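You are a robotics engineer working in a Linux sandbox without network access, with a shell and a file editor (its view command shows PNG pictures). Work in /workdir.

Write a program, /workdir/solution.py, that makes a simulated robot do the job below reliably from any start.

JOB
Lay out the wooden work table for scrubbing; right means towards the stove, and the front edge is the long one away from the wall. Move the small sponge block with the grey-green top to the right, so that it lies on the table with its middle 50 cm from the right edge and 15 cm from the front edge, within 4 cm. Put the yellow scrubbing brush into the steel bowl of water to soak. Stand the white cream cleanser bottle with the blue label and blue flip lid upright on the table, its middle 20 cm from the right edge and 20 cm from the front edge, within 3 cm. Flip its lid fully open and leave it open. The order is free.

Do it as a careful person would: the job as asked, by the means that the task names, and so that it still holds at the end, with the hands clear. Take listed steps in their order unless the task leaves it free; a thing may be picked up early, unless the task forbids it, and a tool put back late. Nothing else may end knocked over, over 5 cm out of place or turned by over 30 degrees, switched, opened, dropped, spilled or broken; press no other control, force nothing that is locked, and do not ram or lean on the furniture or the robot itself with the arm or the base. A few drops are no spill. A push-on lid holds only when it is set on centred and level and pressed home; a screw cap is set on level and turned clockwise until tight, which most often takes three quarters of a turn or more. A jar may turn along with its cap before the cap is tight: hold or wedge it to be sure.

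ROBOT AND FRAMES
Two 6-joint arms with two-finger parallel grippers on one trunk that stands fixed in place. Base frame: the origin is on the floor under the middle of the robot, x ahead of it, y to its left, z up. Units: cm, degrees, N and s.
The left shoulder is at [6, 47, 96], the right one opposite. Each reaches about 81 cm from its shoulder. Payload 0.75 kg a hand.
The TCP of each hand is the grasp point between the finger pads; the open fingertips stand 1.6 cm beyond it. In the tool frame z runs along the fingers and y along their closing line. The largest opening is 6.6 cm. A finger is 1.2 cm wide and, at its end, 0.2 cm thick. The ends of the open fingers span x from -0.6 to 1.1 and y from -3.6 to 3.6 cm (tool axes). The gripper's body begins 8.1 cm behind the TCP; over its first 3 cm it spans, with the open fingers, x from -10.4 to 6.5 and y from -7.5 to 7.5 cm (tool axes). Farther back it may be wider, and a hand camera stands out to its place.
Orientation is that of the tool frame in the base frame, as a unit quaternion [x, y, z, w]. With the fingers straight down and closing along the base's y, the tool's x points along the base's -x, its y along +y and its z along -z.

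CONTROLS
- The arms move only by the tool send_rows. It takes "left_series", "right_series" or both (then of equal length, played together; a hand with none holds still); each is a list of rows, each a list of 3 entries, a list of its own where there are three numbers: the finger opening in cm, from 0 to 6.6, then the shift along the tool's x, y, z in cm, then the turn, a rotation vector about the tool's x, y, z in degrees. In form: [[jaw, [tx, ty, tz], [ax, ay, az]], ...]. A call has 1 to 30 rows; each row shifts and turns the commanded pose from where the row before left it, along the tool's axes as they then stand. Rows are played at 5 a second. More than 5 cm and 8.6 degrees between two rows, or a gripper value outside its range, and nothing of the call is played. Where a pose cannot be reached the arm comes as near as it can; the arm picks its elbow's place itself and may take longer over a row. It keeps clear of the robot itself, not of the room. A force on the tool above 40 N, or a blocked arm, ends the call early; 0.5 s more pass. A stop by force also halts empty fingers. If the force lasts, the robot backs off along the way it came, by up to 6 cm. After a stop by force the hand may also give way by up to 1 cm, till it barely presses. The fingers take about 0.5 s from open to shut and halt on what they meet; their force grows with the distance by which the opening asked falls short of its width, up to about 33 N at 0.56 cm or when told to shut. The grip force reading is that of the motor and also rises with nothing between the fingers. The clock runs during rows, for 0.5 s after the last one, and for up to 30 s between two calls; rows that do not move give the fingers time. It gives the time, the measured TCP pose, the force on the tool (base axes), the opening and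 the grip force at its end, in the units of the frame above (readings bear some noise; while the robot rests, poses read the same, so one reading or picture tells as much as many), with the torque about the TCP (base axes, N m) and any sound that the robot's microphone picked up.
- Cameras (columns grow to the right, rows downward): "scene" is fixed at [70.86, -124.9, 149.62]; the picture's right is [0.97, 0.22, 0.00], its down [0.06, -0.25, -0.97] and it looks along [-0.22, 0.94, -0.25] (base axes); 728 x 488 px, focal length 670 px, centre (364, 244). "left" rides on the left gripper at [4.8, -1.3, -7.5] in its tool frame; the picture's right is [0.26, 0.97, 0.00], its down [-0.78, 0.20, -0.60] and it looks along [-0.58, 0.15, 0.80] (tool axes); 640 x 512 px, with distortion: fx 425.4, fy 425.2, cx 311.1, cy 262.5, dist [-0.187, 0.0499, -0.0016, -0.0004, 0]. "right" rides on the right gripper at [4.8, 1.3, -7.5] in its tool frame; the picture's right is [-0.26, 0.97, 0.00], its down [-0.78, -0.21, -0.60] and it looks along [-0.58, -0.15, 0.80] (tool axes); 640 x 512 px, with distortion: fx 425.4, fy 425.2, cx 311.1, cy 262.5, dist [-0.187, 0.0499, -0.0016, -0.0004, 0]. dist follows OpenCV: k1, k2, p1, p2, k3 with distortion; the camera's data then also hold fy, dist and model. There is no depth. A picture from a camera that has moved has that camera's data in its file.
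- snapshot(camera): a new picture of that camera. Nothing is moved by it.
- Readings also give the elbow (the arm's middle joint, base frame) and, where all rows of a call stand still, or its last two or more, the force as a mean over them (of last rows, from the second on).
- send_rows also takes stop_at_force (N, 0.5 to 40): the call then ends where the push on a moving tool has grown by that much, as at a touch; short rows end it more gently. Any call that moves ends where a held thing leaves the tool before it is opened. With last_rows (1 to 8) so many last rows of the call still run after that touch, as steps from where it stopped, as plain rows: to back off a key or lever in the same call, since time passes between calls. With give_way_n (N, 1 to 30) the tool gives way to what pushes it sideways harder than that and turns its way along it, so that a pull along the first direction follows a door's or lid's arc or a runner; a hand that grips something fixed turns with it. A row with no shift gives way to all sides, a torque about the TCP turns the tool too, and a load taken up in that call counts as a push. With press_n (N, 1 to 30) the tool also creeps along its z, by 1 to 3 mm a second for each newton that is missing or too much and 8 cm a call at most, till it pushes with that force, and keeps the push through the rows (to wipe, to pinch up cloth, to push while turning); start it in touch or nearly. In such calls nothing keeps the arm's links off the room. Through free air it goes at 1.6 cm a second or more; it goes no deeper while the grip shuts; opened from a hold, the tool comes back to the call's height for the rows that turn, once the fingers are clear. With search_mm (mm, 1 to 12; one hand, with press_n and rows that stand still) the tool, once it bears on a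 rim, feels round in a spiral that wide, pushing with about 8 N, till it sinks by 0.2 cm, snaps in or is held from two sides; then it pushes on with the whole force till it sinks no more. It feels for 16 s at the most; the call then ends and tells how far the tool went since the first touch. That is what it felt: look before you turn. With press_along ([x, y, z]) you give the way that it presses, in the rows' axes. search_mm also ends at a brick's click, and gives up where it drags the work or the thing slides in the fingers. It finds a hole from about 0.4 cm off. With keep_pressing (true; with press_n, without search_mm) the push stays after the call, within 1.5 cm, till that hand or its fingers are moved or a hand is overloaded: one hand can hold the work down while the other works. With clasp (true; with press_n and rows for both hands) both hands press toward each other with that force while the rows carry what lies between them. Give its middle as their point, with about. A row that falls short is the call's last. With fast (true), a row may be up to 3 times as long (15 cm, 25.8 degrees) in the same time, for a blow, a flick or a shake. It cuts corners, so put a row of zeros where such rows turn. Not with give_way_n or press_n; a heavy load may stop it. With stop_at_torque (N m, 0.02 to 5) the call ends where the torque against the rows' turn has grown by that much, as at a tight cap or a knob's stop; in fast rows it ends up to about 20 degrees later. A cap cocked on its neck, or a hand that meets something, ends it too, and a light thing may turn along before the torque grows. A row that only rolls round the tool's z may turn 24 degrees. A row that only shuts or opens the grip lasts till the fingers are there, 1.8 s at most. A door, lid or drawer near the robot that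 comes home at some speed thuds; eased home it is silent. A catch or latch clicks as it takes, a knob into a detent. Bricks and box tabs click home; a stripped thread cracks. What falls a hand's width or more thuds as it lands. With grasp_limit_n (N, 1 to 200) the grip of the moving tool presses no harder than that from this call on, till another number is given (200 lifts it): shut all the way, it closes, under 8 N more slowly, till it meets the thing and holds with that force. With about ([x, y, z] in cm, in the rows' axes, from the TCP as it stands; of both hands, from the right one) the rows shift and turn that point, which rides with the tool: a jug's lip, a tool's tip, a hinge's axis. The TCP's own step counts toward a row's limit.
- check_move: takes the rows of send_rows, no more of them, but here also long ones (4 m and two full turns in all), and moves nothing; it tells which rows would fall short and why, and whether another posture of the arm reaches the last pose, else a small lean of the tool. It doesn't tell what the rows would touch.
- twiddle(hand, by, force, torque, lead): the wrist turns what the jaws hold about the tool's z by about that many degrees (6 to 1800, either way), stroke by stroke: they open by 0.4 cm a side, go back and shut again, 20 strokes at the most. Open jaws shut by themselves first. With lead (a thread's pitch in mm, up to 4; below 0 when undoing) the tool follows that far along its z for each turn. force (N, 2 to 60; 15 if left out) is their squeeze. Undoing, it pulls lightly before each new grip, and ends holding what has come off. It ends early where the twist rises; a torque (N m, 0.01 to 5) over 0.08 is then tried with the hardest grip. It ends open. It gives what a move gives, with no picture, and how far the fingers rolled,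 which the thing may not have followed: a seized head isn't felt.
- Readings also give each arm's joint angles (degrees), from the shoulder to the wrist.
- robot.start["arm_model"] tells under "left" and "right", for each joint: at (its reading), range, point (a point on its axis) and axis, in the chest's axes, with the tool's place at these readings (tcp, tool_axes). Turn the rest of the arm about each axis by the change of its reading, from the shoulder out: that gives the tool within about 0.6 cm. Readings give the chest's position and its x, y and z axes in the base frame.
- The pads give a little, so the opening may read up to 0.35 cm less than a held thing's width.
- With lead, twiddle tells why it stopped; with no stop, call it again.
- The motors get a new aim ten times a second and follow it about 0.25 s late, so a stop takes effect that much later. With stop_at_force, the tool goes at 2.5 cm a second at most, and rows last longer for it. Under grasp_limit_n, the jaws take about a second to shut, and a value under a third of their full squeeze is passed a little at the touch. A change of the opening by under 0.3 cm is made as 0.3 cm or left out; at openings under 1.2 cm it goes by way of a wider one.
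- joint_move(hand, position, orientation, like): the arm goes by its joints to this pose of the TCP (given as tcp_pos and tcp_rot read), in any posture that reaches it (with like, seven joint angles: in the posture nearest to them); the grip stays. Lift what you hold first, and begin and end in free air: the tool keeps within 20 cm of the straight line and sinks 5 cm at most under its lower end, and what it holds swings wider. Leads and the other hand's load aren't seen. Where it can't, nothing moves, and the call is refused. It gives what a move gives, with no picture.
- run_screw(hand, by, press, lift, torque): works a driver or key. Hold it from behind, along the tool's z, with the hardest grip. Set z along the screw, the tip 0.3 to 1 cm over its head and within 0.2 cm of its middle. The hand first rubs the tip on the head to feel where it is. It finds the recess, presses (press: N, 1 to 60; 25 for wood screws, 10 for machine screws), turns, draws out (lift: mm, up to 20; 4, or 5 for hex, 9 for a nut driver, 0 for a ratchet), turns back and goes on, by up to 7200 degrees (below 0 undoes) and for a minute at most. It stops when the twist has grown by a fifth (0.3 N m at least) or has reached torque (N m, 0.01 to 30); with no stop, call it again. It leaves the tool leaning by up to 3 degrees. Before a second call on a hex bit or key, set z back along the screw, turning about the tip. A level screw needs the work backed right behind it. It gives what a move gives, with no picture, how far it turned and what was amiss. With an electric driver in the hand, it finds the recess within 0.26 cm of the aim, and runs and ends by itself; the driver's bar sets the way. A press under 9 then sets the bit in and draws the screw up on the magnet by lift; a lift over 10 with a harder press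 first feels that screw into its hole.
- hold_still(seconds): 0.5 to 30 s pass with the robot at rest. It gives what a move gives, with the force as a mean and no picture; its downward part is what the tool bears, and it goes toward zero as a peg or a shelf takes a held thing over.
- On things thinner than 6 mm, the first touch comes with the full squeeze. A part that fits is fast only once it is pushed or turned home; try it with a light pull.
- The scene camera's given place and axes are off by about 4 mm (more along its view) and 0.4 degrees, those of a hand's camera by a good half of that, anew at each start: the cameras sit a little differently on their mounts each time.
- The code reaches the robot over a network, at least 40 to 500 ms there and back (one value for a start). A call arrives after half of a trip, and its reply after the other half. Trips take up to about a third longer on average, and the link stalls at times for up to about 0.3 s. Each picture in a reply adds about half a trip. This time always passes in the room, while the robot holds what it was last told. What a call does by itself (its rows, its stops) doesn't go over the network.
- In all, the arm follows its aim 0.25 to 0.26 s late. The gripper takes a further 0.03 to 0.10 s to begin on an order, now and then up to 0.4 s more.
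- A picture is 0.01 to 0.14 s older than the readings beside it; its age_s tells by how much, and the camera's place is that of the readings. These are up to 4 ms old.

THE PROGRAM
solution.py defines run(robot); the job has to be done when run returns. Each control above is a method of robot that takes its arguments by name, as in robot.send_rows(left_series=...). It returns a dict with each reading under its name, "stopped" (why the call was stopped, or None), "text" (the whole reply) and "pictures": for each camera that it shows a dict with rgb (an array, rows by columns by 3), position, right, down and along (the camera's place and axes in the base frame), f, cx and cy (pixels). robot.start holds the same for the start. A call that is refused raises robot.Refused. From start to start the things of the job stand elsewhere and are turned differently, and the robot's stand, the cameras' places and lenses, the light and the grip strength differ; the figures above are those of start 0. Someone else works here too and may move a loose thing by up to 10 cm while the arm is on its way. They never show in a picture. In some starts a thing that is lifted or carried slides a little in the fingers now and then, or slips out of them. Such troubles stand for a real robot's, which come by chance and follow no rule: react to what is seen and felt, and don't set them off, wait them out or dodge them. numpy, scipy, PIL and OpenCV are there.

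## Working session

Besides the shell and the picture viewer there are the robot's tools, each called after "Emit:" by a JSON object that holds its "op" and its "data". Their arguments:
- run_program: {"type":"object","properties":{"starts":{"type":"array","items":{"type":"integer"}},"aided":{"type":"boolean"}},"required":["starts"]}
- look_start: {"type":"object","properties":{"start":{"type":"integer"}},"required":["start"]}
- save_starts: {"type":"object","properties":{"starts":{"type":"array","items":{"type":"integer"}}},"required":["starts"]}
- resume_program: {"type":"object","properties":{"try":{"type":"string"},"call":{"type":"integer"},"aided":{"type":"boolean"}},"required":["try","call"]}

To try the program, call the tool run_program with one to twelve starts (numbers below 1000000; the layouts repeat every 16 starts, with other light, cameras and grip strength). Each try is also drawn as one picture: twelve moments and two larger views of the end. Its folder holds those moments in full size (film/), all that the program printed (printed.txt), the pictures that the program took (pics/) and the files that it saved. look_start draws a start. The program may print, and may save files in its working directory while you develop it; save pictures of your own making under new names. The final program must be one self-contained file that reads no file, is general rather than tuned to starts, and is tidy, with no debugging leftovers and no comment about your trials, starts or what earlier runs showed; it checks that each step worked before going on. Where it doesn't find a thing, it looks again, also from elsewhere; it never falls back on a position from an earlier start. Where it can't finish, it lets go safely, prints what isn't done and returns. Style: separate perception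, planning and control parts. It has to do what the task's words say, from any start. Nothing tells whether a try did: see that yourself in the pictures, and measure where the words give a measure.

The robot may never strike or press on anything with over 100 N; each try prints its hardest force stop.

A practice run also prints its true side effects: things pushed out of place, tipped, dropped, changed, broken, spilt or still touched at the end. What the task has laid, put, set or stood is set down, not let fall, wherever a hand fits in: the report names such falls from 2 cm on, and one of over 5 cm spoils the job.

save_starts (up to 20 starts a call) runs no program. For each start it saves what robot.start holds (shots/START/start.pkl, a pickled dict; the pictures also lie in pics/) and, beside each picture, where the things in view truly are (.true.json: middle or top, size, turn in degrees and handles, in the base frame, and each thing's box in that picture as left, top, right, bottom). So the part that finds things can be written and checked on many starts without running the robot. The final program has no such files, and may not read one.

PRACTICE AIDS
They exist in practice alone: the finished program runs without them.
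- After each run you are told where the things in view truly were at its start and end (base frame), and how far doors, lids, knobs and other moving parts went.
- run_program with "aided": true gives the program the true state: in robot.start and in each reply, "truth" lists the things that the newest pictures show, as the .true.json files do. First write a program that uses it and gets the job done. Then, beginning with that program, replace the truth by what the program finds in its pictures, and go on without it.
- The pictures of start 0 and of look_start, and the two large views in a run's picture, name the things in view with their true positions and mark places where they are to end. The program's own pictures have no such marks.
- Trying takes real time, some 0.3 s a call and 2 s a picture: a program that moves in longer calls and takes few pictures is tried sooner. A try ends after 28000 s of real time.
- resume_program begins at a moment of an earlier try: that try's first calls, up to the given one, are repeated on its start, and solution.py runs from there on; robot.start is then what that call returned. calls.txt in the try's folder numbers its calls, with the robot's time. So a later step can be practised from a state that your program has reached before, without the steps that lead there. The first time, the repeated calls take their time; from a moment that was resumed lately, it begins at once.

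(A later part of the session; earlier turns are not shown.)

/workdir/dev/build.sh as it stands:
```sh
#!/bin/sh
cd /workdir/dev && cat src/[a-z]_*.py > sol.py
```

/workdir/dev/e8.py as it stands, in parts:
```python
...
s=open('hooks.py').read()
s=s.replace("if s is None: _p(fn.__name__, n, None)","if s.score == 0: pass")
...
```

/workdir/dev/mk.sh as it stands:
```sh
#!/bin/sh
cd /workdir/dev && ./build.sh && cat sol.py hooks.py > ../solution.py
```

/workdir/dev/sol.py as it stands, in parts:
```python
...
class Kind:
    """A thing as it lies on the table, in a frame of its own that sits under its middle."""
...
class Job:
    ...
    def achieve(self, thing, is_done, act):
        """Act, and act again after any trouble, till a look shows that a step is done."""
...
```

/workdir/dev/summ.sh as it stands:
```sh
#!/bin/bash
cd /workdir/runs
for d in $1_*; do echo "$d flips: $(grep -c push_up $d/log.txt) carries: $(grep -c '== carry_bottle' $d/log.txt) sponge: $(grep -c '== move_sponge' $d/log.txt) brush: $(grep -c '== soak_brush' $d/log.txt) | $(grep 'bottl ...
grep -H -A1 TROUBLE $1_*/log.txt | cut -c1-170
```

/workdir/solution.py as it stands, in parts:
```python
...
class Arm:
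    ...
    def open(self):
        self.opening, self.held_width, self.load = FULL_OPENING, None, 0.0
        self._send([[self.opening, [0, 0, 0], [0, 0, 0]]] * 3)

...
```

```bash
cd /workdir/dev; ./mk.sh; python -c "import ast;ast.parse(open('../solution.py').read())"; cp -r src old/src_053
```

```text
(no output)
```

Emit:
{"op": "run_program", "data": {"starts": [89,96,99,101,102,106,108,110,97,100,104,111], "aided": true}}

```text
start 89: the program ran to its end; ended at 400 s after 192 calls; force stops 0; side effects: none; picture: runs/053_start89/film.png
truly, at the start (base frame, cm): white scrub sponge middle [41.0, 48.5, 91.4]; scrubbing brush middle [31.1, -24.3, 94.2], turned 5.0 degrees; steel mixing bowl middle [62.2, 27.7, 95.0], turned 3.0 degrees; cream cleanser middle [46.8, -1.4, 100.3], turned -90.0 degrees; cream cleanser flip lid middle [46.8, -1.4, 111.0], turned to -0.0 degrees (shut 0.0, open 150.0)
truly, at the end (base frame, cm): white scrub sponge middle [38.5, 13.2, 91.4]; scrubbing brush middle [62.2, 27.7, 97.6], turned -23.0 degrees; steel mixing bowl middle [62.2, 27.7, 95.0], turned 3.0 degrees; cream cleanser middle [45.7, -18.4, 100.3], turned -60.0 degrees; cream cleanser flip lid middle [49.1, -16.4, 111.4], turned to 150.0 degrees (shut 0.0, open 150.0)
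truly, parts that move: cream cleanser flip lid turns from 0 (shut) to 150 (open) degrees: -0 at the start, -0 to 150 on the way, 150 at the end; cooktop spray trigger turns from 0 (shut) to 24 (open) degrees: -0 at the start, -0 to -0 on the way, -0 at the end; right table drawer slides from 0 (shut) to 360 (open) mm: 0 at the start, 0 to 0 on the way, 0 at the end; kitchen cleaner spray bottle trigger turns from 0 (shut) to 20 (open) degrees: -0 at the start, -0 to -0 on the way, -0 at the end
The table is laid out.

start 96: the program ran to its end; ended at 389 s after 179 calls; force stops 0; side effects: none; picture: runs/053_start96/film.png
truly, at the start (base frame, cm): white scrub sponge middle [41.0, 48.5, 91.4]; work table top [61.0, 23.5, 90.0], turned -90.0 degrees; scrubbing brush middle [33.3, -7.9, 94.2], turned -24.0 degrees; steel mixing bowl middle [68.0, 26.4, 95.0], turned 91.0 degrees; cream cleanser middle [53.6, -1.7, 100.3], turned -90.0 degrees; cream cleanser flip lid middle [53.6, -1.7, 111.0], turned to -0.0 degrees (shut 0.0, open 150.0)
truly, at the end (base frame, cm): white scrub sponge middle [38.2, 11.6, 91.4]; work table top [61.0, 23.5, 90.0], turned -90.0 degrees; scrubbing brush middle [67.8, 26.4, 97.6], turned -21.0 degrees; steel mixing bowl middle [68.0, 26.5, 95.0], turned 92.0 degrees; cream cleanser middle [43.2, -16.4, 100.3], turned -33.0 degrees; cream cleanser flip lid middle [45.3, -13.0, 111.4], turned to 150.0 degrees (shut 0.0, open 150.0)
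truly, parts that move: cream cleanser flip lid turns from 0 (shut) to 150 (open) degrees: -0 at the start, -0 to 150 on the way, 150 at the end; cooktop spray trigger turns from 0 (shut) to 24 (open) degrees: -0 at the start, -0 to -0 on the way, -0 at the end; right table drawer slides from 0 (shut) to 360 (open) mm: 0 at the start, 0 to 0 on the way, 0 at the end; kitchen cleaner spray bottle trigger turns from 0 (shut) to 20 (open) degrees: -0 at the start, -0 to -0 on the way, -0 at the end
The table is laid out.

start 99: the program ran to its end; ended at 399 s after 156 calls; force stops 0; side effects: none; picture: runs/053_start99/film.png
truly, at the start (base frame, cm): white scrub sponge middle [46.0, 43.5, 91.4]; scrubbing brush middle [49.1, -20.4, 94.2], turned -113.0 degrees; steel mixing bowl middle [69.8, 19.8, 95.0], turned 66.0 degrees; cream cleanser middle [51.4, -5.6, 100.3], turned -90.0 degrees; cream cleanser flip lid middle [51.4, -5.6, 111.0], turned to -0.0 degrees (shut 0.0, open 150.0)
truly, at the end (base frame, cm): white scrub sponge middle [43.9, 8.2, 91.4]; work table top [66.0, 18.5, 90.0], turned -90.0 degrees; scrubbing brush middle [69.8, 19.7, 97.6], turned -10.0 degrees; steel mixing bowl middle [69.8, 19.8, 95.0], turned 66.0 degrees; cream cleanser middle [49.6, -24.4, 100.3], turned -68.0 degrees; cream cleanser flip lid middle [53.2, -22.9, 111.4], turned to 150.0 degrees (shut 0.0, open 150.0)
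truly, parts that move: cream cleanser flip lid turns from 0 (shut) to 150 (open) degrees: -0 at the start, -0 to 150 on the way, 150 at the end; cooktop spray trigger turns from 0 (shut) to 24 (open) degrees: -0 at the start, -0 to -0 on the way, -0 at the end; kitchen cleaner spray bottle trigger turns from 0 (shut) to 20 (open) degrees: -0 at the start, -0 to -0 on the way, -0 at the end
The table is laid out.

start 101: the program ran to its end; ended at 357 s after 156 calls; force stops 0; side effects: none; picture: runs/053_start101/film.png
truly, at the start (base frame, cm): white scrub sponge middle [41.0, 48.5, 91.4]; work table top [61.0, 23.5, 90.0], turned -90.0 degrees; scrubbing brush middle [47.1, -23.8, 94.2], turned 141.0 degrees; steel mixing bowl middle [53.1, 23.5, 95.0], turned 43.0 degrees; cream cleanser middle [49.7, -1.6, 100.3], turned -90.0 degrees; cream cleanser flip lid middle [49.7, -1.6, 111.0], turned to -0.0 degrees (shut 0.0, open 150.0)
truly, at the end (base frame, cm): white scrub sponge middle [39.7, 12.7, 91.4]; work table top [61.0, 23.5, 90.0], turned -90.0 degrees; scrubbing brush middle [53.0, 23.7, 97.6], turned 0.0 degrees; steel mixing bowl middle [53.1, 23.5, 95.0], turned 42.0 degrees; cream cleanser middle [43.4, -18.2, 100.3], turned -52.0 degrees; cream cleanser flip lid middle [46.5, -15.8, 111.4], turned to 150.0 degrees (shut 0.0, open 150.0)
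truly, parts that move: cream cleanser flip lid turns from 0 (shut) to 150 (open) degrees: -0 at the start, -0 to 150 on the way, 150 at the end; cooktop spray trigger turns from 0 (shut) to 24 (open) degrees: -0 at the start, -0 to -0 on the way, -0 at the end
The table is laid out.

start 102: the program ran to its end; ended at 287 s after 129 calls; force stops 0; side effects: none; picture: runs/053_start102/film.png
truly, at the start (base frame, cm): white scrub sponge middle [46.0, 48.5, 91.4]; scrubbing brush middle [33.4, -10.9, 94.2], turned -79.0 degrees; steel mixing bowl middle [70.0, 20.9, 95.0], turned -65.0 degrees; cream cleanser middle [51.8, 2.0, 100.3], turned -90.0 degrees; cream cleanser flip lid middle [51.8, 2.0, 111.0], turned to -0.0 degrees (shut 0.0, open 150.0)
truly, at the end (base frame, cm): white scrub sponge middle [44.0, 11.6, 91.4]; scrubbing brush middle [69.8, 20.9, 97.6], turned -10.0 degrees; steel mixing bowl middle [70.0, 20.9, 95.0], turned -65.0 degrees; cream cleanser middle [49.2, -15.9, 100.3], turned -64.0 degrees; cream cleanser flip lid middle [52.7, -14.1, 111.4], turned to 150.0 degrees (shut 0.0, open 150.0)
truly, parts that move: cream cleanser flip lid turns from 0 (shut) to 150 (open) degrees: -0 at the start, -0 to 150 on the way, 150 at the end; right table drawer slides from 0 (shut) to 360 (open) mm: 0 at the start, 0 to 0 on the way, 0 at the end; kitchen cleaner spray bottle trigger turns from 0 (shut) to 20 (open) degrees: -0 at the start, -0 to -0 on the way, -0 at the end; cooktop spray trigger turns from 0 (shut) to 24 (open) degrees: -0 at the start, -0 to -0 on the way, -0 at the end
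The table is laid out.

start 106: the program ran to its end; ended at 355 s after 161 calls; force stops 0; side effects: none; picture: runs/053_start106/film.png
truly, at the start (base frame, cm): white scrub sponge middle [46.0, 43.5, 91.4]; scrubbing brush middle [34.6, -14.1, 94.2], turned -120.0 degrees; steel mixing bowl middle [68.4, 19.0, 95.0], turned -111.0 degrees; cream cleanser middle [56.0, -3.9, 100.3], turned -90.0 degrees; cream cleanser flip lid middle [56.0, -3.9, 111.0], turned to -0.0 degrees (shut 0.0, open 150.0)
truly, at the end (base frame, cm): white scrub sponge middle [43.8, 7.4, 91.4]; scrubbing brush middle [68.5, 18.9, 97.7], turned -34.0 degrees; steel mixing bowl middle [68.4, 19.0, 95.0], turned -111.0 degrees; cream cleanser middle [49.1, -23.6, 100.3], turned -56.0 degrees; cream cleanser flip lid middle [52.3, -21.3, 111.4], turned to 150.0 degrees (shut 0.0, open 150.0)
truly, parts that move: cream cleanser flip lid turns from 0 (shut) to 150 (open) degrees: -0 at the start, -0 to 150 on the way, 150 at the end; right table drawer slides from 0 (shut) to 360 (open) mm: 0 at the start, 0 to 0 on the way, 0 at the end; cooktop spray trigger turns from 0 (shut) to 24 (open) degrees: -0 at the start, -0 to -0 on the way, -0 at the end
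The table is laid out.

start 108: the program ran to its end; ended at 427 s after 184 calls; force stops 0; side effects: none; picture: runs/053_start108/film.png
truly, at the start (base frame, cm): white scrub sponge middle [46.0, 43.5, 91.4]; scrubbing brush middle [53.7, -16.3, 94.2], turned 179.0 degrees; steel mixing bowl middle [61.3, 15.6, 95.0], turned 107.0 degrees; cream cleanser middle [55.8, -5.3, 100.3], turned -90.0 degrees; cream cleanser flip lid middle [55.8, -5.3, 111.0], turned to -0.0 degrees (shut 0.0, open 150.0)
truly, at the end (base frame, cm): white scrub sponge middle [44.2, 9.6, 91.4]; scrubbing brush middle [61.8, 15.4, 97.6], turned -35.0 degrees; steel mixing bowl middle [61.6, 15.3, 95.0], turned 108.0 degrees; cream cleanser middle [49.6, -22.2, 100.3], turned -52.0 degrees; cream cleanser flip lid middle [52.7, -19.8, 111.4], turned to 150.0 degrees (shut 0.0, open 150.0)
truly, parts that move: cream cleanser flip lid turns from 0 (shut) to 150 (open) degrees: -0 at the start, -0 to 150 on the way, 150 at the end; cooktop spray trigger turns from 0 (shut) to 24 (open) degrees: -0 at the start, -0 to -0 on the way, -0 at the end; right table drawer slides from 0 (shut) to 360 (open) mm: 0 at the start, 0 to 0 on the way, 0 at the end
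The table is laid out.

start 110: the program ran to its end; ended at 341 s after 141 calls; force stops 0; side effects: none; picture: runs/053_start110/film.png
truly, at the start (base frame, cm): white scrub sponge middle [41.0, 48.5, 91.4]; work table top [61.0, 23.5, 90.0], turned -90.0 degrees; scrubbing brush middle [35.5, -2.7, 94.2], turned -27.0 degrees; steel mixing bowl middle [53.2, 21.6, 95.0], turned 149.0 degrees; cream cleanser middle [53.9, -0.9, 100.3], turned -90.0 degrees; cream cleanser flip lid middle [53.9, -0.9, 111.0], turned to -0.0 degrees (shut 0.0, open 150.0)
truly, at the end (base frame, cm): white scrub sponge middle [38.4, 11.8, 91.4]; work table top [61.0, 23.5, 90.0], turned -90.0 degrees; scrubbing brush middle [53.0, 21.6, 97.6], turned -22.0 degrees; steel mixing bowl middle [53.2, 21.6, 95.0], turned 149.0 degrees; cream cleanser middle [43.4, -18.7, 100.3], turned -41.0 degrees; cream cleanser flip lid middle [46.0, -15.7, 111.4], turned to 150.0 degrees (shut 0.0, open 150.0)
truly, parts that move: cream cleanser flip lid turns from 0 (shut) to 150 (open) degrees: -0 at the start, -0 to 150 on the way, 150 at the end; cooktop spray trigger turns from 0 (shut) to 24 (open) degrees: -0 at the start, -0 to -0 on the way, -0 at the end; right table drawer slides from 0 (shut) to 360 (open) mm: 0 at the start, 0 to 0 on the way, 0 at the end; kitchen cleaner spray bottle trigger turns from 0 (shut) to 20 (open) degrees: -0 at the start, -0 to -0 on the way, -0 at the end
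The table is laid out.

start 97: the program ran to its end; ended at 615 s after 256 calls; force stops 0; side effects: none; picture: runs/053_start97/film.png
truly, at the start (base frame, cm): white scrub sponge middle [41.0, 48.5, 91.4]; work table top [61.0, 23.5, 90.0], turned -90.0 degrees; scrubbing brush middle [32.4, -22.7, 94.2], turned 17.0 degrees; steel mixing bowl middle [59.8, 29.4, 95.0], turned 11.0 degrees; cream cleanser middle [50.1, 0.7, 100.3], turned -90.0 degrees; cream cleanser flip lid middle [50.1, 0.7, 111.0], turned to -0.0 degrees (shut 0.0, open 150.0)
truly, at the end (base frame, cm): white scrub sponge middle [37.8, 12.4, 91.4]; work table top [61.0, 23.5, 90.0], turned -90.0 degrees; scrubbing brush middle [59.7, 29.4, 97.6], turned 156.0 degrees; steel mixing bowl middle [59.7, 29.4, 95.0], turned 11.0 degrees; cream cleanser middle [44.8, -16.5, 100.3], turned -14.0 degrees; cream cleanser flip lid middle [45.7, -12.6, 111.4], turned to 150.0 degrees (shut 0.0, open 150.0)
truly, parts that move: cream cleanser flip lid turns from 0 (shut) to 150 (open) degrees: -0 at the start, -0 to 150 on the way, 150 at the end; right table drawer slides from 0 (shut) to 360 (open) mm: 0 at the start, 0 to 0 on the way, 0 at the end; cooktop spray trigger turns from 0 (shut) to 24 (open) degrees: -0 at the start, -0 to -0 on the way, -0 at the end
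bottle: the arm is held up
bottle: the bottle is not where it was
The table is laid out.

start 100: the program ran to its end; ended at 355 s after 165 calls; force stops 0; side effects: none; picture: runs/053_start100/film.png
truly, at the start (base frame, cm): white scrub sponge middle [46.0, 43.5, 91.4]; work table top [66.0, 18.5, 90.0], turned -90.0 degrees; scrubbing brush middle [39.9, -13.5, 94.2], turned 41.0 degrees; steel mixing bowl middle [66.5, 24.4, 95.0], turned 63.0 degrees; cream cleanser middle [51.9, -6.7, 100.3], turned -90.0 degrees; cream cleanser flip lid middle [51.9, -6.7, 111.0], turned to -0.0 degrees (shut 0.0, open 150.0)
truly, at the end (base frame, cm): white scrub sponge middle [44.1, 7.8, 91.4]; work table top [66.0, 18.5, 90.0], turned -90.0 degrees; scrubbing brush middle [66.6, 24.4, 97.7], turned -26.0 degrees; steel mixing bowl middle [66.5, 24.4, 95.0], turned 63.0 degrees; cream cleanser middle [48.8, -23.7, 100.3], turned -66.0 degrees; cream cleanser flip lid middle [52.4, -22.1, 111.4], turned to 150.0 degrees (shut 0.0, open 150.0)
truly, parts that move: cream cleanser flip lid turns from 0 (shut) to 150 (open) degrees: -0 at the start, -0 to 150 on the way, 150 at the end; right table drawer slides from 0 (shut) to 360 (open) mm: 0 at the start, 0 to 0 on the way, 0 at the end
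The table is laid out.

start 104: the program ran to its end; ended at 355 s after 158 calls; force stops 0; side effects: none; picture: runs/053_start104/film.png
truly, at the start (base frame, cm): white scrub sponge middle [41.0, 48.5, 91.4]; scrubbing brush middle [37.2, -15.1, 94.2], turned -116.0 degrees; steel mixing bowl middle [56.6, 19.8, 95.0], turned 67.0 degrees; cream cleanser middle [48.6, -0.2, 100.3], turned -90.0 degrees; cream cleanser flip lid middle [48.6, -0.2, 111.0], turned to -0.0 degrees (shut 0.0, open 150.0)
truly, at the end (base frame, cm): white scrub sponge middle [39.7, 13.9, 91.4]; scrubbing brush middle [56.6, 19.9, 97.7], turned -20.0 degrees; steel mixing bowl middle [56.6, 19.8, 95.0], turned 67.0 degrees; cream cleanser middle [43.6, -18.3, 100.3], turned -55.0 degrees; cream cleanser flip lid middle [46.8, -16.1, 111.4], turned to 150.0 degrees (shut 0.0, open 150.0)
truly, parts that move: cream cleanser flip lid turns from 0 (shut) to 150 (open) degrees: -0 at the start, -0 to 150 on the way, 150 at the end; cooktop spray trigger turns from 0 (shut) to 24 (open) degrees: -0 at the start, -0 to -0 on the way, -0 at the end; right table drawer slides from 0 (shut) to 360 (open) mm: 0 at the start, 0 to 0 on the way, 0 at the end; kitchen cleaner spray bottle trigger turns from 0 (shut) to 20 (open) degrees: -0 at the start, -0 to -0 on the way, -0 at the end
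The table is laid out.

start 111: the program ran to its end; ended at 400 s after 191 calls; force stops 0; side effects: none; picture: runs/053_start111/film.png
truly, at the start (base frame, cm): white scrub sponge middle [41.0, 43.5, 91.4]; work table top [61.0, 18.5, 90.0], turned -90.0 degrees; scrubbing brush middle [49.6, -19.5, 94.2], turned 59.0 degrees; steel mixing bowl middle [66.0, 21.0, 95.0], turned 77.0 degrees; cream cleanser middle [51.7, -3.2, 100.3], turned -90.0 degrees; cream cleanser flip lid middle [51.7, -3.2, 111.0], turned to -0.0 degrees (shut 0.0, open 150.0); scouring pad middle [67.0, 48.5, 90.5]
truly, at the end (base frame, cm): white scrub sponge middle [39.5, 7.0, 91.4]; work table top [61.0, 18.5, 90.0], turned -90.0 degrees; scrubbing brush middle [66.0, 20.6, 97.6], turned -22.0 degrees; steel mixing bowl middle [66.1, 20.9, 95.0], turned 77.0 degrees; cream cleanser middle [44.1, -21.8, 100.3], turned -47.0 degrees; cream cleanser flip lid middle [46.9, -19.1, 111.4], turned to 150.0 degrees (shut 0.0, open 150.0)
truly, parts that move: cream cleanser flip lid turns from 0 (shut) to 150 (open) degrees: -0 at the start, -0 to 150 on the way, 150 at the end; cooktop spray trigger turns from 0 (shut) to 24 (open) degrees: -0 at the start, -0 to -0 on the way, -0 at the end; right table drawer slides from 0 (shut) to 360 (open) mm: 0 at the start, 0 to 0 on the way, 0 at the end; kitchen cleaner spray bottle trigger turns from 0 (shut) to 20 (open) degrees: -0 at the start, -0 to -0 on the way, -0 at the end
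The table is laid out.
```

```bash
cd /workdir/dev; ./summ.sh 053; grep -h 'same grip' ../runs/053_*/log.txt | awk '{print $NF}' | tr '\n' ' '; echo; grep -n -B22 -A22 'TROUBLE the arm is held up' ../runs/053_start97/log.txt | cut -c1-220
```

```text
053_start100 flips: 1 carries: 2 sponge: 1 brush: 1 |  True [-0.5 -1.2  0.2]  True [-0.6 -0.9 -0.1]  | 
053_start101 flips: 1 carries: 2 sponge: 1 brush: 1 |  True [-1.  -0.4  0.1]  True [-1.  -0.6  0.2]  | 
053_start102 flips: 1 carries: 2 sponge: 1 brush: 1 |  True [0.  1.6 0.5]  True [-0.1  1.9  0.5]  | 
053_start104 flips: 1 carries: 2 sponge: 1 brush: 1 |  True [-0.4 -0.3  0.4]  True [-0.6 -0.5  0.6]  | 
053_start106 flips: 1 carries: 2 sponge: 1 brush: 1 |  True [-0.1 -0.7  0.4]  True [-0.3 -0.8  0.3]  | 
053_start108 flips: 1 carries: 3 sponge: 1 brush: 1 |  True [-1.4  1.4  0.5]  False [-1.5  1.5  0.5]  True [0.6 0.5 0.8]  | 
053_start110 flips: 1 carries: 2 sponge: 1 brush: 1 |  True [-0.7 -0.9 -0.2]  True [-0.6 -1.1 -0.2]  | 
053_start111 flips: 1 carries: 3 sponge: 1 brush: 1 |  False [ 1.7 -2.3 -0.2]  True [-0.2  0.8  0.2]  True [-0.6  0.8 -0.1]  | 
053_start89 flips: 1 carries: 3 sponge: 1 brush: 1 |  False [ 1.  -2.5 -0.4]  True [ 1.2 -0.9  0.1]  True [ 1.4 -0.9 -0.4]  | 
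053_start96 flips: 1 carries: 3 sponge: 1 brush: 1 |  False [ 1.9 -1.9  0.3]  True [-1.   1.6  0.4]  True [-1.   1.6  0.4]  | 
053_start97 flips: 1 carries: 5 sponge: 1 brush: 1 |  False [-3.8  0.8  0.2]  True [-1.8  1.   0.1]  False [-2.   0.8  0.2]  True [0.6 1.1 0. ]  | 
053_start99 flips: 1 carries: 2 sponge: 1 brush: 1 |  True [ 0.3 -1.7  0. ]  True [ 0.5 -1.5  0.1]  | 
053_start97/log.txt:[87] TROUBLE the arm is held up
053_start97/log.txt-[87] == recover
--
053_start97/log.txt:[191] TROUBLE the bottle is not where it was
053_start97/log.txt-[191] confirm bottle 0.03 [ 44.  -19.5  90. ] h66 t0 skew [-3.1 -1.2 -0.6] true [42.2, -16.8, 100.3] -20.0 tilt 0 lid 150.0
0.94 0.94 0.96 0.99 0.9 0.97 0.95 0.95 0.95 0.91 0.95 0.97 
67-[64]     left move [ 56.5  31.  104.2] err [-0.1 -0.  -0.7] q [ 7. 95. -4. 34.] w 6.55
68-[64] == brush_soaks
69-[64] route left to [ 43.4  34.8 126. ] n51 gap 2.9 zmax 126 (0.0s)
70-[66] confirm bowl 0.90 [59.5 29.7 89.2] h-2 t0 skew [-5.1  0.   3.8] true [59.7, 29.4, 95.0] 11.0 tilt 0
71-[66] brush_in True (0.0s)
72-[66] == brush_soaks True 
73-[66] == bottle_stands
74-[66] == bottle_stands False None
75-[66] == stand_bottle
76-[66] bottle_grip 1.00 at [ 49.1  -0.4 103. ] head 90 pitch 10 x [0.  0.2 1. ] lookout [ 10.   0. -13.] (0.0s)
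77-[66] route left to [ 30.  47. 116.] n47 gap 4.5 zmax 126 (0.0s)
78-[67] route right to [ 49.1 -11.4 114.6] n33 gap 4.5 zmax 116 (0.0s)
79-[69] confirm bottle 0.95 [51.3 -1.4 92.4] h-5 t0 skew [-6.9 -4.9  2.8] true [50.1, 0.7, 100.3] -90.0 tilt 0 lid -0.0
80-[72]     right move [ 50.8  -7.7 106.1] err [-0. -0.  0.] q [ 28.  86. 100.  60.] w 6.6
81-[73] fit bottle 0.96 [52.4 -1.6 92.2] h-4 t0  skew [-6.6 -5.3  2.9] true [50.1, 0.7, 100.3] -90.0 tilt 0 lid -0.0
82-[76]     right move [ 52.   -8.  105.6] err [ 0.1 -0.  -0.2] q [30. 83. 99. 61.] w 6.6
83-[79]     right move [ 52.3  -1.6 104.5] err [-0.1 -0.  -0.2] q [ 37.  73. 100.  54.] w 6.6
84-[80]     right close [ 52.2  -1.6 104.5]  q [ 37.  74. 100.  54.] w 4.47
85-[81]     right rest [ 52.2  -1.6 104.5]  q [ 37.  74. 100.  54.] w 4.47
86-[81] == carry_bottle
87-[81] pivot_before_sweep 0 (0.3s)
88-[82]     right rest [ 52.2  -1.6 104.5]  q [ 37.  74. 100.  54.] w 4.47
89:[87] TROUBLE the arm is held up
90-[87] == recover
91-[88]     right _realign [ 53.1  -1.1 104.6]  q [39. 68. 94. 54.] w 4.47
92-[92]     right rest [ 53.2  -1.3 104.5]  q [39. 70. 97. 54.] w 4.47
93-[92]     right lower [ 53.2  -1.3 104.5]  q [39. 70. 97. 54.] w 4.47
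94-[93]     right open [ 53.1  -1.3 104.3]  q [39. 70. 97. 54.] w 6.58
95-[94]     right move [ 52.5 -10.2 105.4] err [ 0.  -0.  -0.7] q [29. 84. 95. 63.] w 6.58
96-[94] == bottle_stands
97-[94] route right to [ 38. -22. 130.] n55 gap 4.0 zmax 130 (0.0s)
98-[96] detect bottle 0.96 [49.9 -0.  90.4] h0 t0  skew [-7.  -5.4  0.6] true [50.9, 0.9, 100.3] -91.0 tilt 0 lid -0.0
99-[96] == bottle_stands False None
100-[96] == stand_bottle
101-[96] route left to [ 44.  30. 130.] n46 gap 4.5 zmax 130 (0.0s)
102-[98] detect bowl 0.93 [59.7 29.4 89.6] h3 t0  skew [-5.5  0.2  3.5] true [59.7, 29.4, 95.0] 11.0 tilt 0
103-[98] detect sponge 0.98 [40.4 48.5 90.4] h85 t0  skew [-4.9  1.5  3.6] true [41.0, 48.5, 91.4]  tilt 
104-[98] bottle_grip 1.00 at [ 49.9  -0.  102.9] head 90 pitch 10 x [0.  0.2 1. ] lookout [ 10.   0. -13.] (0.0s)
105-[98] route left to [ 30.  47. 116.] n46 gap 4.5 zmax 130 (0.0s)
106-[99] route right to [ 49.9 -11.1 114.6] n30 gap 4.5 zmax 130 (0.0s)
107-[101] confirm bottle 0.92 [52.1 -1.2 92.4] h-3 t0 skew [-7.  -5.1  2.7] true [50.9, 0.9, 100.3] -91.0 tilt 0 lid -0.0
108-[104]     right move [ 51.8  -7.5 106. ] err [ 0.   0.  -0.1] q [31. 82. 98. 62.] w 6.58
109-[105] fit bottle 0.96 [53.1 -1.3 92.2] h-3 t0  skew [-6.6 -5.5  2.8] true [50.9, 0.9, 100.3] -91.0 tilt 0 lid -0.0
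110-[108]     right move [ 52.9  -7.7 105.6] err [-0.  -0.  -0.2] q [33. 79. 97. 62.] w 6.58
111-[111]     right move [ 53.2  -1.3 104.6] err [ 0.  -0.  -0.1] q [40. 68. 97. 56.] w 6.58
```

```bash
cd /workdir/dev; sed -n 111,235p ../runs/053_start97/log.txt | cut -c1-200; sed -n 80,92p ../runs/053_start97/calls.txt | cut -c1-400
```

```text
[111]     right move [ 53.2  -1.3 104.6] err [ 0.  -0.  -0.1] q [40. 68. 97. 56.] w 6.58
[112]     right close [ 53.2  -1.4 104.5]  q [39. 69. 98. 56.] w 4.45
[113]     right rest [ 53.2  -1.4 104.5]  q [39. 69. 98. 56.] w 4.45
[113] == carry_bottle
[113] pivot_before_sweep 0 (0.3s)
[114]     right rest [ 53.2  -1.4 104.5]  q [39. 69. 97. 56.] w 4.45
[122]     right rest [ 44.9  -3.1 105. ]  q [39. 67. 87. 81.] w 4.45
[122]     right lower [ 44.9  -3.1 105. ]  q [39. 67. 87. 81.] w 4.45
[122] == flip_lid
[122] route left to [ 44.3   5.9 109.6] n29 gap 4.5 zmax 116 (0.0s)
[123] == lid_is_open
[124] read_cap bottle 0.89 [45.7 -7.7 92.6] h24 t4 15 skew [-0.6  2.5 -0.1] true [42.7, -1.6, 100.4] -65.0 tilt 3 lid -0.0
[124] == lid_is_open False 
[127]     left move [ 44.   -3.2 111. ] err [-0.1  0.1 -0.2] q [ 24.  76. -82.  43.] w 6.55
[127] == lid_is_open
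[128] read_cap bottle 0.95 [43.7 -1.8 90.2] h23 t2 0 skew [-1.7  1.8 -0.9] true [42.8, -1.5, 100.5] -65.0 tilt 5 lid -0.0
[128] == lid_is_open False 
[129]     left move [ 44.   -2.1 107.6] err [ 0.1  0.1 -0.2] q [ 24.  83. -88.  42.] w 6.55
[132]     left push_up [ 46.   -1.9 111.5]  q [ 26.  72. -76.  45.] w 6.55
[135]     left move [ 50.6  -1.5 116.4] err [-0.  -0.1  0.2] q [ 34.  49. -67.  52.] w 6.55
[136]     left move [ 49.7   7.2 118.7] err [-0.1  0.   0.4] q [ 21.  67. -73.  59.] w 6.55
[137]     left move [ 43.1   6.8 109.3] err [0.  0.1 0.1] q [ 12.  97. -88.  50.] w 6.55
[137] == regrip_bottle
[138]     right open [ 45.   -3.2 105. ]  q [39. 67. 87. 81.] w 6.55
[139]     right close [ 44.9  -3.1 105. ]  q [39. 67. 87. 81.] w 4.5
[140]     right rest [ 44.9  -3.1 105. ]  q [39. 67. 87. 81.] w 4.5
[140] == lid_is_open
[141] read_cap bottle 0.89 [43.7 -2.4 90.2] h22 t5 150 skew [1.6 3.6 3.9] true [42.4, -0.9, 100.3] -65.0 tilt 2 lid 150.0
[141] == lid_is_open True 
[141] route left to [ 30.  47. 116.] n28 gap 4.4 zmax 116 (0.0s)
[142] == carry_bottle
[142] pivot_before_sweep 0 (0.4s)
[143]     right rest [ 44.9  -3.1 105. ]  q [39. 67. 86. 81.] w 4.5
[151]     right rest [ 41.8 -17.  104.8]  q [ 38.  66.  72. 113.] w 4.5
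[151]     right lower [ 41.8 -17.  104.8]  q [ 38.  66.  72. 113.] w 4.5
[152]     right open [ 41.8 -17.  104.8]  q [ 38.  66.  71. 113.] w 6.6
[153]     right move [ 48.4 -22.6 107. ] err [ 0.2 -0.  -0.7] q [ 52.  35.  79. 125.] w 6.6
[153] == bottle_stands
[153] route right to [ 28.1 -33.1 133.7] n75 gap 4.5 zmax 136 (0.1s)
[156] confirm bottle 0.93 [ 38.8 -16.4  90.2] h60 t0 skew [-5.5 -3.6 -1.8] true [40.0, -17.0, 100.3] -28.0 tilt 0 lid 150.0
[156] find_corner [ 22.7 -37.3  90. ] h0 t0 (0.0s)
[156] == bottle_stands False [-3.8  0.8  0.2]
[156] == stand_bottle
[156] bottle_grip 1.00 at [ 38.9 -16.5 102.7] head -25 pitch 10 x [ 0.2 -0.1  1. ] lookout [ 10.   0. -13.] (0.0s)
[156] route right to [ 28.8 -11.8 114.6] n65 gap 4.5 zmax 134 (0.0s)
[159] confirm bottle 0.71 [ 40.2 -18.3  88.2] h64 t0 skew [-3.4 -4.   4.3] true [40.0, -17.0, 100.3] -28.0 tilt 0 lid 150.0
[161]     right move [ 34.3 -16.1 101.6] err [ 0.1 -0.1 -0.3] q [ 18. 103. -72.  90.] w 6.6
[162] fit bottle 0.79 [ 40.1 -19.4  88.2] h63 t0  skew [-4.1 -3.1  4.8] true [40.0, -17.0, 100.3] -28.0 tilt 0 lid 150.0
[163]     right move [ 34.2 -17.1 101.7] err [ 0.  -0.1 -0.2] q [ 17. 105. -72.  91.] w 6.6
[166]     right move [ 40.  -19.5 100.7] err [-0.  0. -0.] q [ 18. 107. -77.  83.] w 6.6
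[167]     right close [ 40.1 -19.4 100.9]  q [ 18. 106. -77.  83.] w 4.58
[168]     right rest [ 40.  -19.5 100.9]  q [ 18. 106. -77.  83.] w 4.58
[168] == carry_bottle
[168] pivot_before_sweep 0 (0.5s)
[169]     right rest [ 40.  -19.5 100.9]  q [ 18. 106. -77.  83.] w 4.58
[176]     right rest [ 44.8 -18.9 103.9]  q [ 17. 103. -85.  76.] w 4.4
[176]     right lower [ 44.8 -18.9 103.9]  q [ 17. 103. -85.  76.] w 4.4
[176] pivot_before_sweep 0 (0.6s)
[177]     right rest [ 44.8 -18.9 103.9]  q [ 17. 103. -85.  76.] w 4.4
[186]     right rest [ 44.  -19.5 103.9]  q [ 17. 102. -83.  79.] w 4.4
[186]     right lower [ 44.  -19.5 103.9]  q [ 17. 102. -83.  79.] w 4.4
[187]     right open [ 44.  -19.5 103.8]  q [ 17. 103. -83.  79.] w 6.6
[188]     right move [ 35.6 -16.6 104.4] err [-0.  -0.  -0.6] q [ 16. 104. -76.  90.] w 6.6
[188] == bottle_stands
[188] route right to [ 28.9 -33.5 133.7] n79 gap 4.2 zmax 140 (0.1s)
[191] TROUBLE the bottle is not where it was
[191] confirm bottle 0.03 [ 44.  -19.5  90. ] h66 t0 skew [-3.1 -1.2 -0.6] true [42.2, -16.8, 100.3] -20.0 tilt 0 lid 150.0
[191] == recover
[191] == bottle_stands
[191] route right to [ 38. -22. 130.] n15 gap 4.5 zmax 134 (0.0s)
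[193] detect bottle 0.93 [ 41.6 -17.3  90.3] h70 t0  skew [-7.  -5.7  0.7] true [42.2, -16.8, 100.3] -20.0 tilt 0 lid 150.0
[193] route right to [ 28.9 -33.5 133.7] n15 gap 4.5 zmax 134 (0.0s)
[195] confirm bottle 0.96 [ 41.3 -15.8  90.1] h73 t0 skew [-5.5 -4.  -0.9] true [42.2, -16.8, 100.3] -20.0 tilt 0 lid 150.0
[195] find_corner [ 23.1 -36.9  90. ] h0 t0 (0.0s)
[195] == bottle_stands True [-1.8  1.   0.1]
[195] == sponge_lies
[195] route left to [ 44.  30. 130.] n46 gap 4.5 zmax 130 (0.0s)
[197] detect sponge 0.98 [40.3 48.4 90.4] h85 t0  skew [-5.   1.5  3.8] true [41.0, 48.5, 91.4]  tilt 
[197] == sponge_lies False 
[197] == move_sponge
[197] route left to [ 44.  30. 130.] n6 gap 4.5 zmax 130 (0.0s)
[199] detect bowl 0.91 [59.7 29.6 89.5] h-0 t0  skew [-5.2  0.2  3.5] true [59.7, 29.4, 95.0] 11.0 tilt 0
[199] best_pick left 1.00 at [40.3 48.5 92.6] head -116 pitch 90 x [-0.1 -1.   0. ] -> at [38.  13.1 92.2] head 85 pitch 90 x [-0.1 -1.  -0. ] (0.0s)
[199] route right to [ 30. -47. 116.] n45 gap 4.5 zmax 134 (0.0s)
[200] route left to [ 39.7  41.  104.2] n23 gap 4.5 zmax 130 (0.0s)
[202] confirm sponge 0.98 [40.7 48.7 90.8] h84 t0 skew [ 2.4 -1.2  5.1] true [41.0, 48.5, 91.4]  tilt 
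[203]     left move [40.6 48.6 96.6] err [-0.2 -0.1 -0.4] q [  1. 107.  -2.  74.] w 6.55
[204] fit sponge 0.99 [40.8 48.5 90.2] h84 t0  skew [ 2.6 -1.6  5. ] true [41.0, 48.5, 91.4]  tilt 
[205]     left move [40.7 48.4 96.1] err [-0.1 -0.1 -0.3] q [  2. 107.  -3.  73.] w 6.55
[206]     left move [42.9 48.3 96.3] err [ 0.1 -0.  -0.3] q [ 22.  83.   2. 102.] w 6.55
[208]     left move [42.6 48.2 93.4] err [-0.1 -0.1 -0.4] q [23. 86.  2. 97.] w 6.55
[209]     left move [40.6 48.6 93.7] err [ 0.   0.  -0.2] q [19. 92.  3. 95.] w 6.55
[210]     left move [38.8 48.6 92.5] err [-0.  -0.1  0.1] q [  1. 116.  -3.  65.] w 6.55
[211]     left close [38.7 48.6 92.5]  q [  1. 116.  -3.  65.] w 4.38
[212]     left move [38.5 48.8 94.9] err [-0.2  0.1 -0.4] q [ -1. 113.  -2.  70.] w 4.38
[212] route left to [38.  13.1 95. ] n41 gap 3.4 zmax 95 (0.1s)
[214]     left move [37.9 13.1 93.7] err [-0.1 -0.  -0.5] q [23. 81. -3. 75.] w 4.38
[220]     left rest [37.9 12.8 91.6]  q [24. 84. -3. 71.] w 4.45
[220]     left lower [37.9 12.8 91.6]  q [24. 84. -3. 71.] w 4.45
[221]     left open [37.9 12.8 91.6]  q [24. 84. -3. 71.] w 6.6
[222]     left move [38.1 13.  97.9] err [ 0.2  0.1 -0.7] q [22. 75. -3. 83.] w 6.6
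[222] == sponge_lies
[222] route left to [ 30.6  20.5 101.8] n36 gap 4.2 zmax 102 (0.0s)
[224] confirm sponge 0.98 [37.4 13.1 89.5] h85 t0 skew [-3.1  1.4  4.8] true [37.8, 12.4, 91.4]  tilt 
[224] == sponge_lies True 
[224] == brush_soaks
[224] route left to [ 43.6  34.8 126. ] n46 gap 4.5 zmax 126 (0.0s)
[226] confirm bowl 0.90 [59.6 29.8 89.2] h-0 t0 skew [-5.  -0.1  3.9] true [59.7, 29.4, 95.0] 11.0 tilt 0
[226] brush_in True (0.0s)
[226] == brush_soaks True 
[226] == bottle_stands
[226] route right to [ 29.3 -33.1 133.7] n46 gap 4.5 zmax 134 (0.0s)
[228] confirm bottle 0.95 [ 41.  -16.   90.2] h71 t1 skew [-5.9 -4.2  0. ] true [42.2, -16.8, 100.3] -20.0 tilt 0 lid 150.0
[228] find_corner [ 23.1 -36.9  90. ] h0 t0 (0.0s)
[228] == bottle_stands False [-2.   0.8  0.2]
[228] == stand_bottle
[228] bottle_grip 1.00 at [ 41.1 -16.1 102.7] head -19 pitch 10 x [ 0.2 -0.1  1. ] lookout [ 10.   0. -13.] (0.0s)
[228] route left to [ 30.  47. 116.] n47 gap 4.5 zmax 126 (0.0s)
[229] route right to [ 30.6 -12.4 114.6] n65 gap 4.5 zmax 134 (0.0s)
[232] confirm bottle 0.81 [ 42.6 -18.2  88.1] h74 t0 skew [-3.8 -4.3  5.1] true [42.2, -16.8, 100.3] -20.0 tilt 0 lid 150.0
[233]     right move [ 36.4 -16.6 101.4] err [-0.  -0.1 -0.4] q [ 16. 107. -76.  84.] w 6.6
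[234] fit bottle 0.38 [ 42.3 -18.5  88.7] h74 t0  skew [-0.1 -3.7  5. ] true [42.2, -16.8, 100.3] -20.0 tilt 0 lid 150.0
[235]     right move [ 36.4 -16.5 101.4] err [-0.1 -0.1 -0.4] q [ 16. 107. -76.  84.] w 6.6
[236]     right move [ 42.6 -18.1 100.4] err [ 0.   0.1 -0.2] q [ 19. 105. -80.  76.] w 6.6
[237]     right close [ 42.8 -18.1 100.4]  q [ 19. 105. -81.  76.] w 4.62
80 220.0 s send_rows
81 221.3 s send_rows
82 222.8 s send_rows
83 224.4 s send_rows
84 225.5 s send_rows
85 226.7 s send_rows
86 227.8 s send_rows
87 228.9 s send_rows
88 230.2 s joint_move
89 231.2 s send_rows
90 232.5 s send_rows
91 233.6 s send_rows
92 234.8 s send_rows
```

```bash
cd /workdir/dev; cat > hack_swing.py <<'EOF'

# practice only: an off-centre grip that is loosened for a moment, so that the brush swings; only the brush step runs
_grips_on = grips_on
def grips_on(kind, pitches, leans=(0,)):
    if kind.name == 'brush' and len(leans) == 1:
        kind = Kind(kind.name, kind.layers, solid=kind.solid, holds=kind.holds[1:])
    return _grips_on(kind, pitches, leans)
_travel, _once = Job.travel, [1]
def _tr(s, arm, goal, cargo=np.zeros((0, 3))):
    if arm.side == 'left' and len(cargo) and _once[0] and goal[2, 3] > 106:
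        _once[0] = 0
        arm.robot.send_rows(left_series=[[0.0, [0, 0, 0], [0, 0, 0]]] * 5, grasp_limit_n=2)
        r = arm.robot.send_rows(left_series=[[0.0, [0, 0, 0], [0, 0, 0]]] * 3, grasp_limit_n=33)
        print('loosened', r['left_gripper_width'], r['left_finger_force'])
    _travel(s, arm, goal, cargo)
Job.travel = _tr
def _work(s):
    s.achieve(s.brush, s.brush_soaks, s.soak_brush)
    return [] if s.brush.done else ['brush']
Job.work = _work
EOF
cat sol.py hack_swing.py hooks.py > ../solution.py; grep -n "same grip\|dip_brush\|best_pick left" ../runs/053_start89/log.txt | cut -c1-200
```

```text
25:[16] best_pick left 0.00  (0.0s)
27:[16] best_pick left 0.00  (0.1s)
44:[35] best_pick left 0.70 at [31.2 -6.7 97. ] head -65 pitch 60 x [-0.4  0.8 -0.5] -> at [ 58.3  28.9 101.3] head -24 pitch 60 x [-0.8  0.4 -0.5] (0.0s)
54:[51] == dip_brush
58:[56] same grip 0.95
154:[158] best_pick left 1.00 at [41.6 47.9 92.8] head -100 pitch 90 x [-0.1 -1.   0. ] -> at [39.6 12.5 92.2] head 85 pitch 90 x [-0.1 -1.  -0. ] (0.0s)
```

Emit:
{"op": "run_program", "data": {"starts": [112,114,117,118,121,126], "aided": true}}

```text
start 112: the program ran to its end; ended at 110 s after 51 calls; force stops 0; side effects: none; picture: runs/054_start112/film.png
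truly, at the start (base frame, cm): white scrub sponge middle [41.0, 48.5, 91.4]; scrubbing brush middle [33.3, -7.9, 94.2], turned -24.0 degrees; steel mixing bowl middle [68.0, 26.4, 95.0], turned 91.0 degrees; cream cleanser middle [53.6, -1.7, 100.3], turned -90.0 degrees; cream cleanser flip lid middle [53.6, -1.7, 111.0], turned to -0.0 degrees (shut 0.0, open 150.0)
truly, at the end (base frame, cm): white scrub sponge middle [41.0, 48.5, 91.4]; scrubbing brush middle [68.0, 26.3, 97.6], turned -12.0 degrees; steel mixing bowl middle [68.0, 26.4, 95.0], turned 91.0 degrees; cream cleanser middle [53.6, -1.7, 100.3], turned -90.0 degrees; cream cleanser flip lid middle [53.6, -1.7, 111.0], turned to -0.0 degrees (shut 0.0, open 150.0)
truly, parts that move: cream cleanser flip lid turns from 0 (shut) to 150 (open) degrees: -0 at the start, -0 to -0 on the way, -0 at the end; cooktop spray trigger turns from 0 (shut) to 24 (open) degrees: -0 at the start, -0 to -0 on the way, -0 at the end; right table drawer slides from 0 (shut) to 360 (open) mm: 0 at the start, 0 to 0 on the way, 0 at the end; kitchen cleaner spray bottle trigger turns from 0 (shut) to 20 (open) degrees: -0 at the start, -0 to -0 on the way, -0 at the end
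loosened 2.52 30.5
The table is laid out.

start 114: the program ran to its end; ended at 156 s after 70 calls; force stops 0; side effects: none; picture: runs/054_start114/film.png
truly, at the start (base frame, cm): white scrub sponge middle [41.0, 48.5, 91.4]; scrubbing brush middle [30.7, -13.0, 94.2], turned 72.0 degrees; steel mixing bowl middle [58.9, 21.7, 95.0], turned -155.0 degrees; cream cleanser middle [47.3, 0.1, 100.3], turned -90.0 degrees; cream cleanser flip lid middle [47.3, 0.1, 111.0], turned to -0.0 degrees (shut 0.0, open 150.0)
truly, at the end (base frame, cm): white scrub sponge middle [41.0, 48.5, 91.4]; scrubbing brush middle [59.3, 21.8, 95.2], turned -9.0 degrees; steel mixing bowl middle [58.9, 21.7, 95.0], turned -155.0 degrees; cream cleanser middle [47.3, 0.1, 100.3], turned -90.0 degrees; cream cleanser flip lid middle [47.3, 0.1, 111.0], turned to -0.0 degrees (shut 0.0, open 150.0)
truly, parts that move: cream cleanser flip lid turns from 0 (shut) to 150 (open) degrees: -0 at the start, -0 to -0 on the way, -0 at the end; cooktop spray trigger turns from 0 (shut) to 24 (open) degrees: -0 at the start, -0 to -0 on the way, -0 at the end; right table drawer slides from 0 (shut) to 360 (open) mm: 0 at the start, 0 to 0 on the way, 0 at the end; left table drawer slides from 0 (shut) to 360 (open) mm: 0 at the start, 0 to 0 on the way, 0 at the end
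loosened 2.3 22.8
The table is laid out.

start 117: the program ran to its end; ended at 175 s after 71 calls; force stops 0; side effects: none; picture: runs/054_start117/film.png
truly, at the start (base frame, cm): white scrub sponge middle [41.0, 48.5, 91.4]; scrubbing brush middle [47.1, -23.8, 94.2], turned 141.0 degrees; steel mixing bowl middle [53.1, 23.5, 95.0], turned 43.0 degrees; cream cleanser middle [49.7, -1.6, 100.3], turned -90.0 degrees; cream cleanser flip lid middle [49.7, -1.6, 111.0], turned to -0.0 degrees (shut 0.0, open 150.0)
truly, at the end (base frame, cm): white scrub sponge middle [41.0, 48.5, 91.4]; scrubbing brush middle [53.1, 23.9, 97.7], turned 1.0 degrees; steel mixing bowl middle [53.1, 23.6, 95.0], turned 44.0 degrees; cream cleanser middle [49.7, -1.6, 100.3], turned -90.0 degrees; cream cleanser flip lid middle [49.7, -1.6, 111.0], turned to -0.0 degrees (shut 0.0, open 150.0)
truly, parts that move: cream cleanser flip lid turns from 0 (shut) to 150 (open) degrees: -0 at the start, -0 to -0 on the way, -0 at the end; cooktop spray trigger turns from 0 (shut) to 24 (open) degrees: -0 at the start, -0 to -0 on the way, -0 at the end; right table drawer slides from 0 (shut) to 360 (open) mm: 0 at the start, 0 to 0 on the way, 0 at the end
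loosened 2.32 30.9
The table is laid out.

start 118: the program ran to its end; ended at 109 s after 50 calls; force stops 0; side effects: none; picture: runs/054_start118/film.png
truly, at the start (base frame, cm): white scrub sponge middle [46.0, 48.5, 91.4]; scrubbing brush middle [33.4, -10.9, 94.2], turned -79.0 degrees; steel mixing bowl middle [70.0, 20.9, 95.0], turned -65.0 degrees; cream cleanser middle [51.8, 2.0, 100.3], turned -90.0 degrees; cream cleanser flip lid middle [51.8, 2.0, 111.0], turned to -0.0 degrees (shut 0.0, open 150.0)
truly, at the end (base frame, cm): white scrub sponge middle [46.0, 48.5, 91.4]; scrubbing brush middle [70.5, 20.1, 95.2], turned 2.0 degrees; steel mixing bowl middle [70.0, 20.9, 95.0], turned -65.0 degrees; cream cleanser middle [51.8, 2.0, 100.3], turned -90.0 degrees; cream cleanser flip lid middle [51.8, 2.0, 111.0], turned to -0.0 degrees (shut 0.0, open 150.0)
truly, parts that move: cream cleanser flip lid turns from 0 (shut) to 150 (open) degrees: -0 at the start, -0 to -0 on the way, -0 at the end; right table drawer slides from 0 (shut) to 360 (open) mm: 0 at the start, 0 to 0 on the way, 0 at the end; kitchen cleaner spray bottle trigger turns from 0 (shut) to 20 (open) degrees: -0 at the start, -0 to -0 on the way, -0 at the end
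loosened 2.17 25.7
The table is laid out.

start 121: the program ran to its end; ended at 175 s after 70 calls; force stops 0; side effects: none; picture: runs/054_start121/film.png
truly, at the start (base frame, cm): white scrub sponge middle [41.0, 48.5, 91.4]; scrubbing brush middle [31.1, -24.3, 94.2], turned 5.0 degrees; steel mixing bowl middle [62.2, 27.7, 95.0], turned 3.0 degrees; cream cleanser middle [46.8, -1.4, 100.3], turned -90.0 degrees; cream cleanser flip lid middle [46.8, -1.4, 111.0], turned to -0.0 degrees (shut 0.0, open 150.0)
truly, at the end (base frame, cm): white scrub sponge middle [41.0, 48.5, 91.4]; scrubbing brush middle [62.5, 27.7, 97.6], turned -18.0 degrees; steel mixing bowl middle [62.2, 27.7, 95.0], turned 3.0 degrees; cream cleanser middle [46.8, -1.4, 100.3], turned -90.0 degrees; cream cleanser flip lid middle [46.8, -1.4, 111.0], turned to -0.0 degrees (shut 0.0, open 150.0)
truly, parts that move: cream cleanser flip lid turns from 0 (shut) to 150 (open) degrees: -0 at the start, -0 to -0 on the way, -0 at the end; cooktop spray trigger turns from 0 (shut) to 24 (open) degrees: -0 at the start, -0 to -0 on the way, -0 at the end; right table drawer slides from 0 (shut) to 360 (open) mm: 0 at the start, 0 to 0 on the way, 0 at the end
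loosened 2.42 32.1
The table is laid out.

start 126: the program ran to its end; ended at 125 s after 48 calls; force stops 0; side effects: none; picture: runs/054_start126/film.png
truly, at the start (base frame, cm): white scrub sponge middle [41.0, 48.5, 91.4]; work table top [61.0, 23.5, 90.0], turned -90.0 degrees; scrubbing brush middle [35.5, -2.7, 94.2], turned -27.0 degrees; steel mixing bowl middle [53.2, 21.6, 95.0], turned 149.0 degrees; cream cleanser middle [53.9, -0.9, 100.3], turned -90.0 degrees; cream cleanser flip lid middle [53.9, -0.9, 111.0], turned to -0.0 degrees (shut 0.0, open 150.0)
truly, at the end (base frame, cm): white scrub sponge middle [41.0, 48.5, 91.4]; work table top [61.0, 23.5, 90.0], turned -90.0 degrees; scrubbing brush middle [53.1, 21.7, 97.6], turned 16.0 degrees; steel mixing bowl middle [53.2, 21.6, 95.0], turned 148.0 degrees; cream cleanser middle [53.9, -0.9, 100.3], turned -90.0 degrees; cream cleanser flip lid middle [53.9, -0.9, 111.0], turned to -0.0 degrees (shut 0.0, open 150.0)
truly, parts that move: cream cleanser flip lid turns from 0 (shut) to 150 (open) degrees: -0 at the start, -0 to -0 on the way, -0 at the end; cooktop spray trigger turns from 0 (shut) to 24 (open) degrees: -0 at the start, -0 to -0 on the way, -0 at the end; right table drawer slides from 0 (shut) to 360 (open) mm: 0 at the start, 0 to 0 on the way, 0 at the end
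loosened 2.37 31.8
The table is laid out.
```

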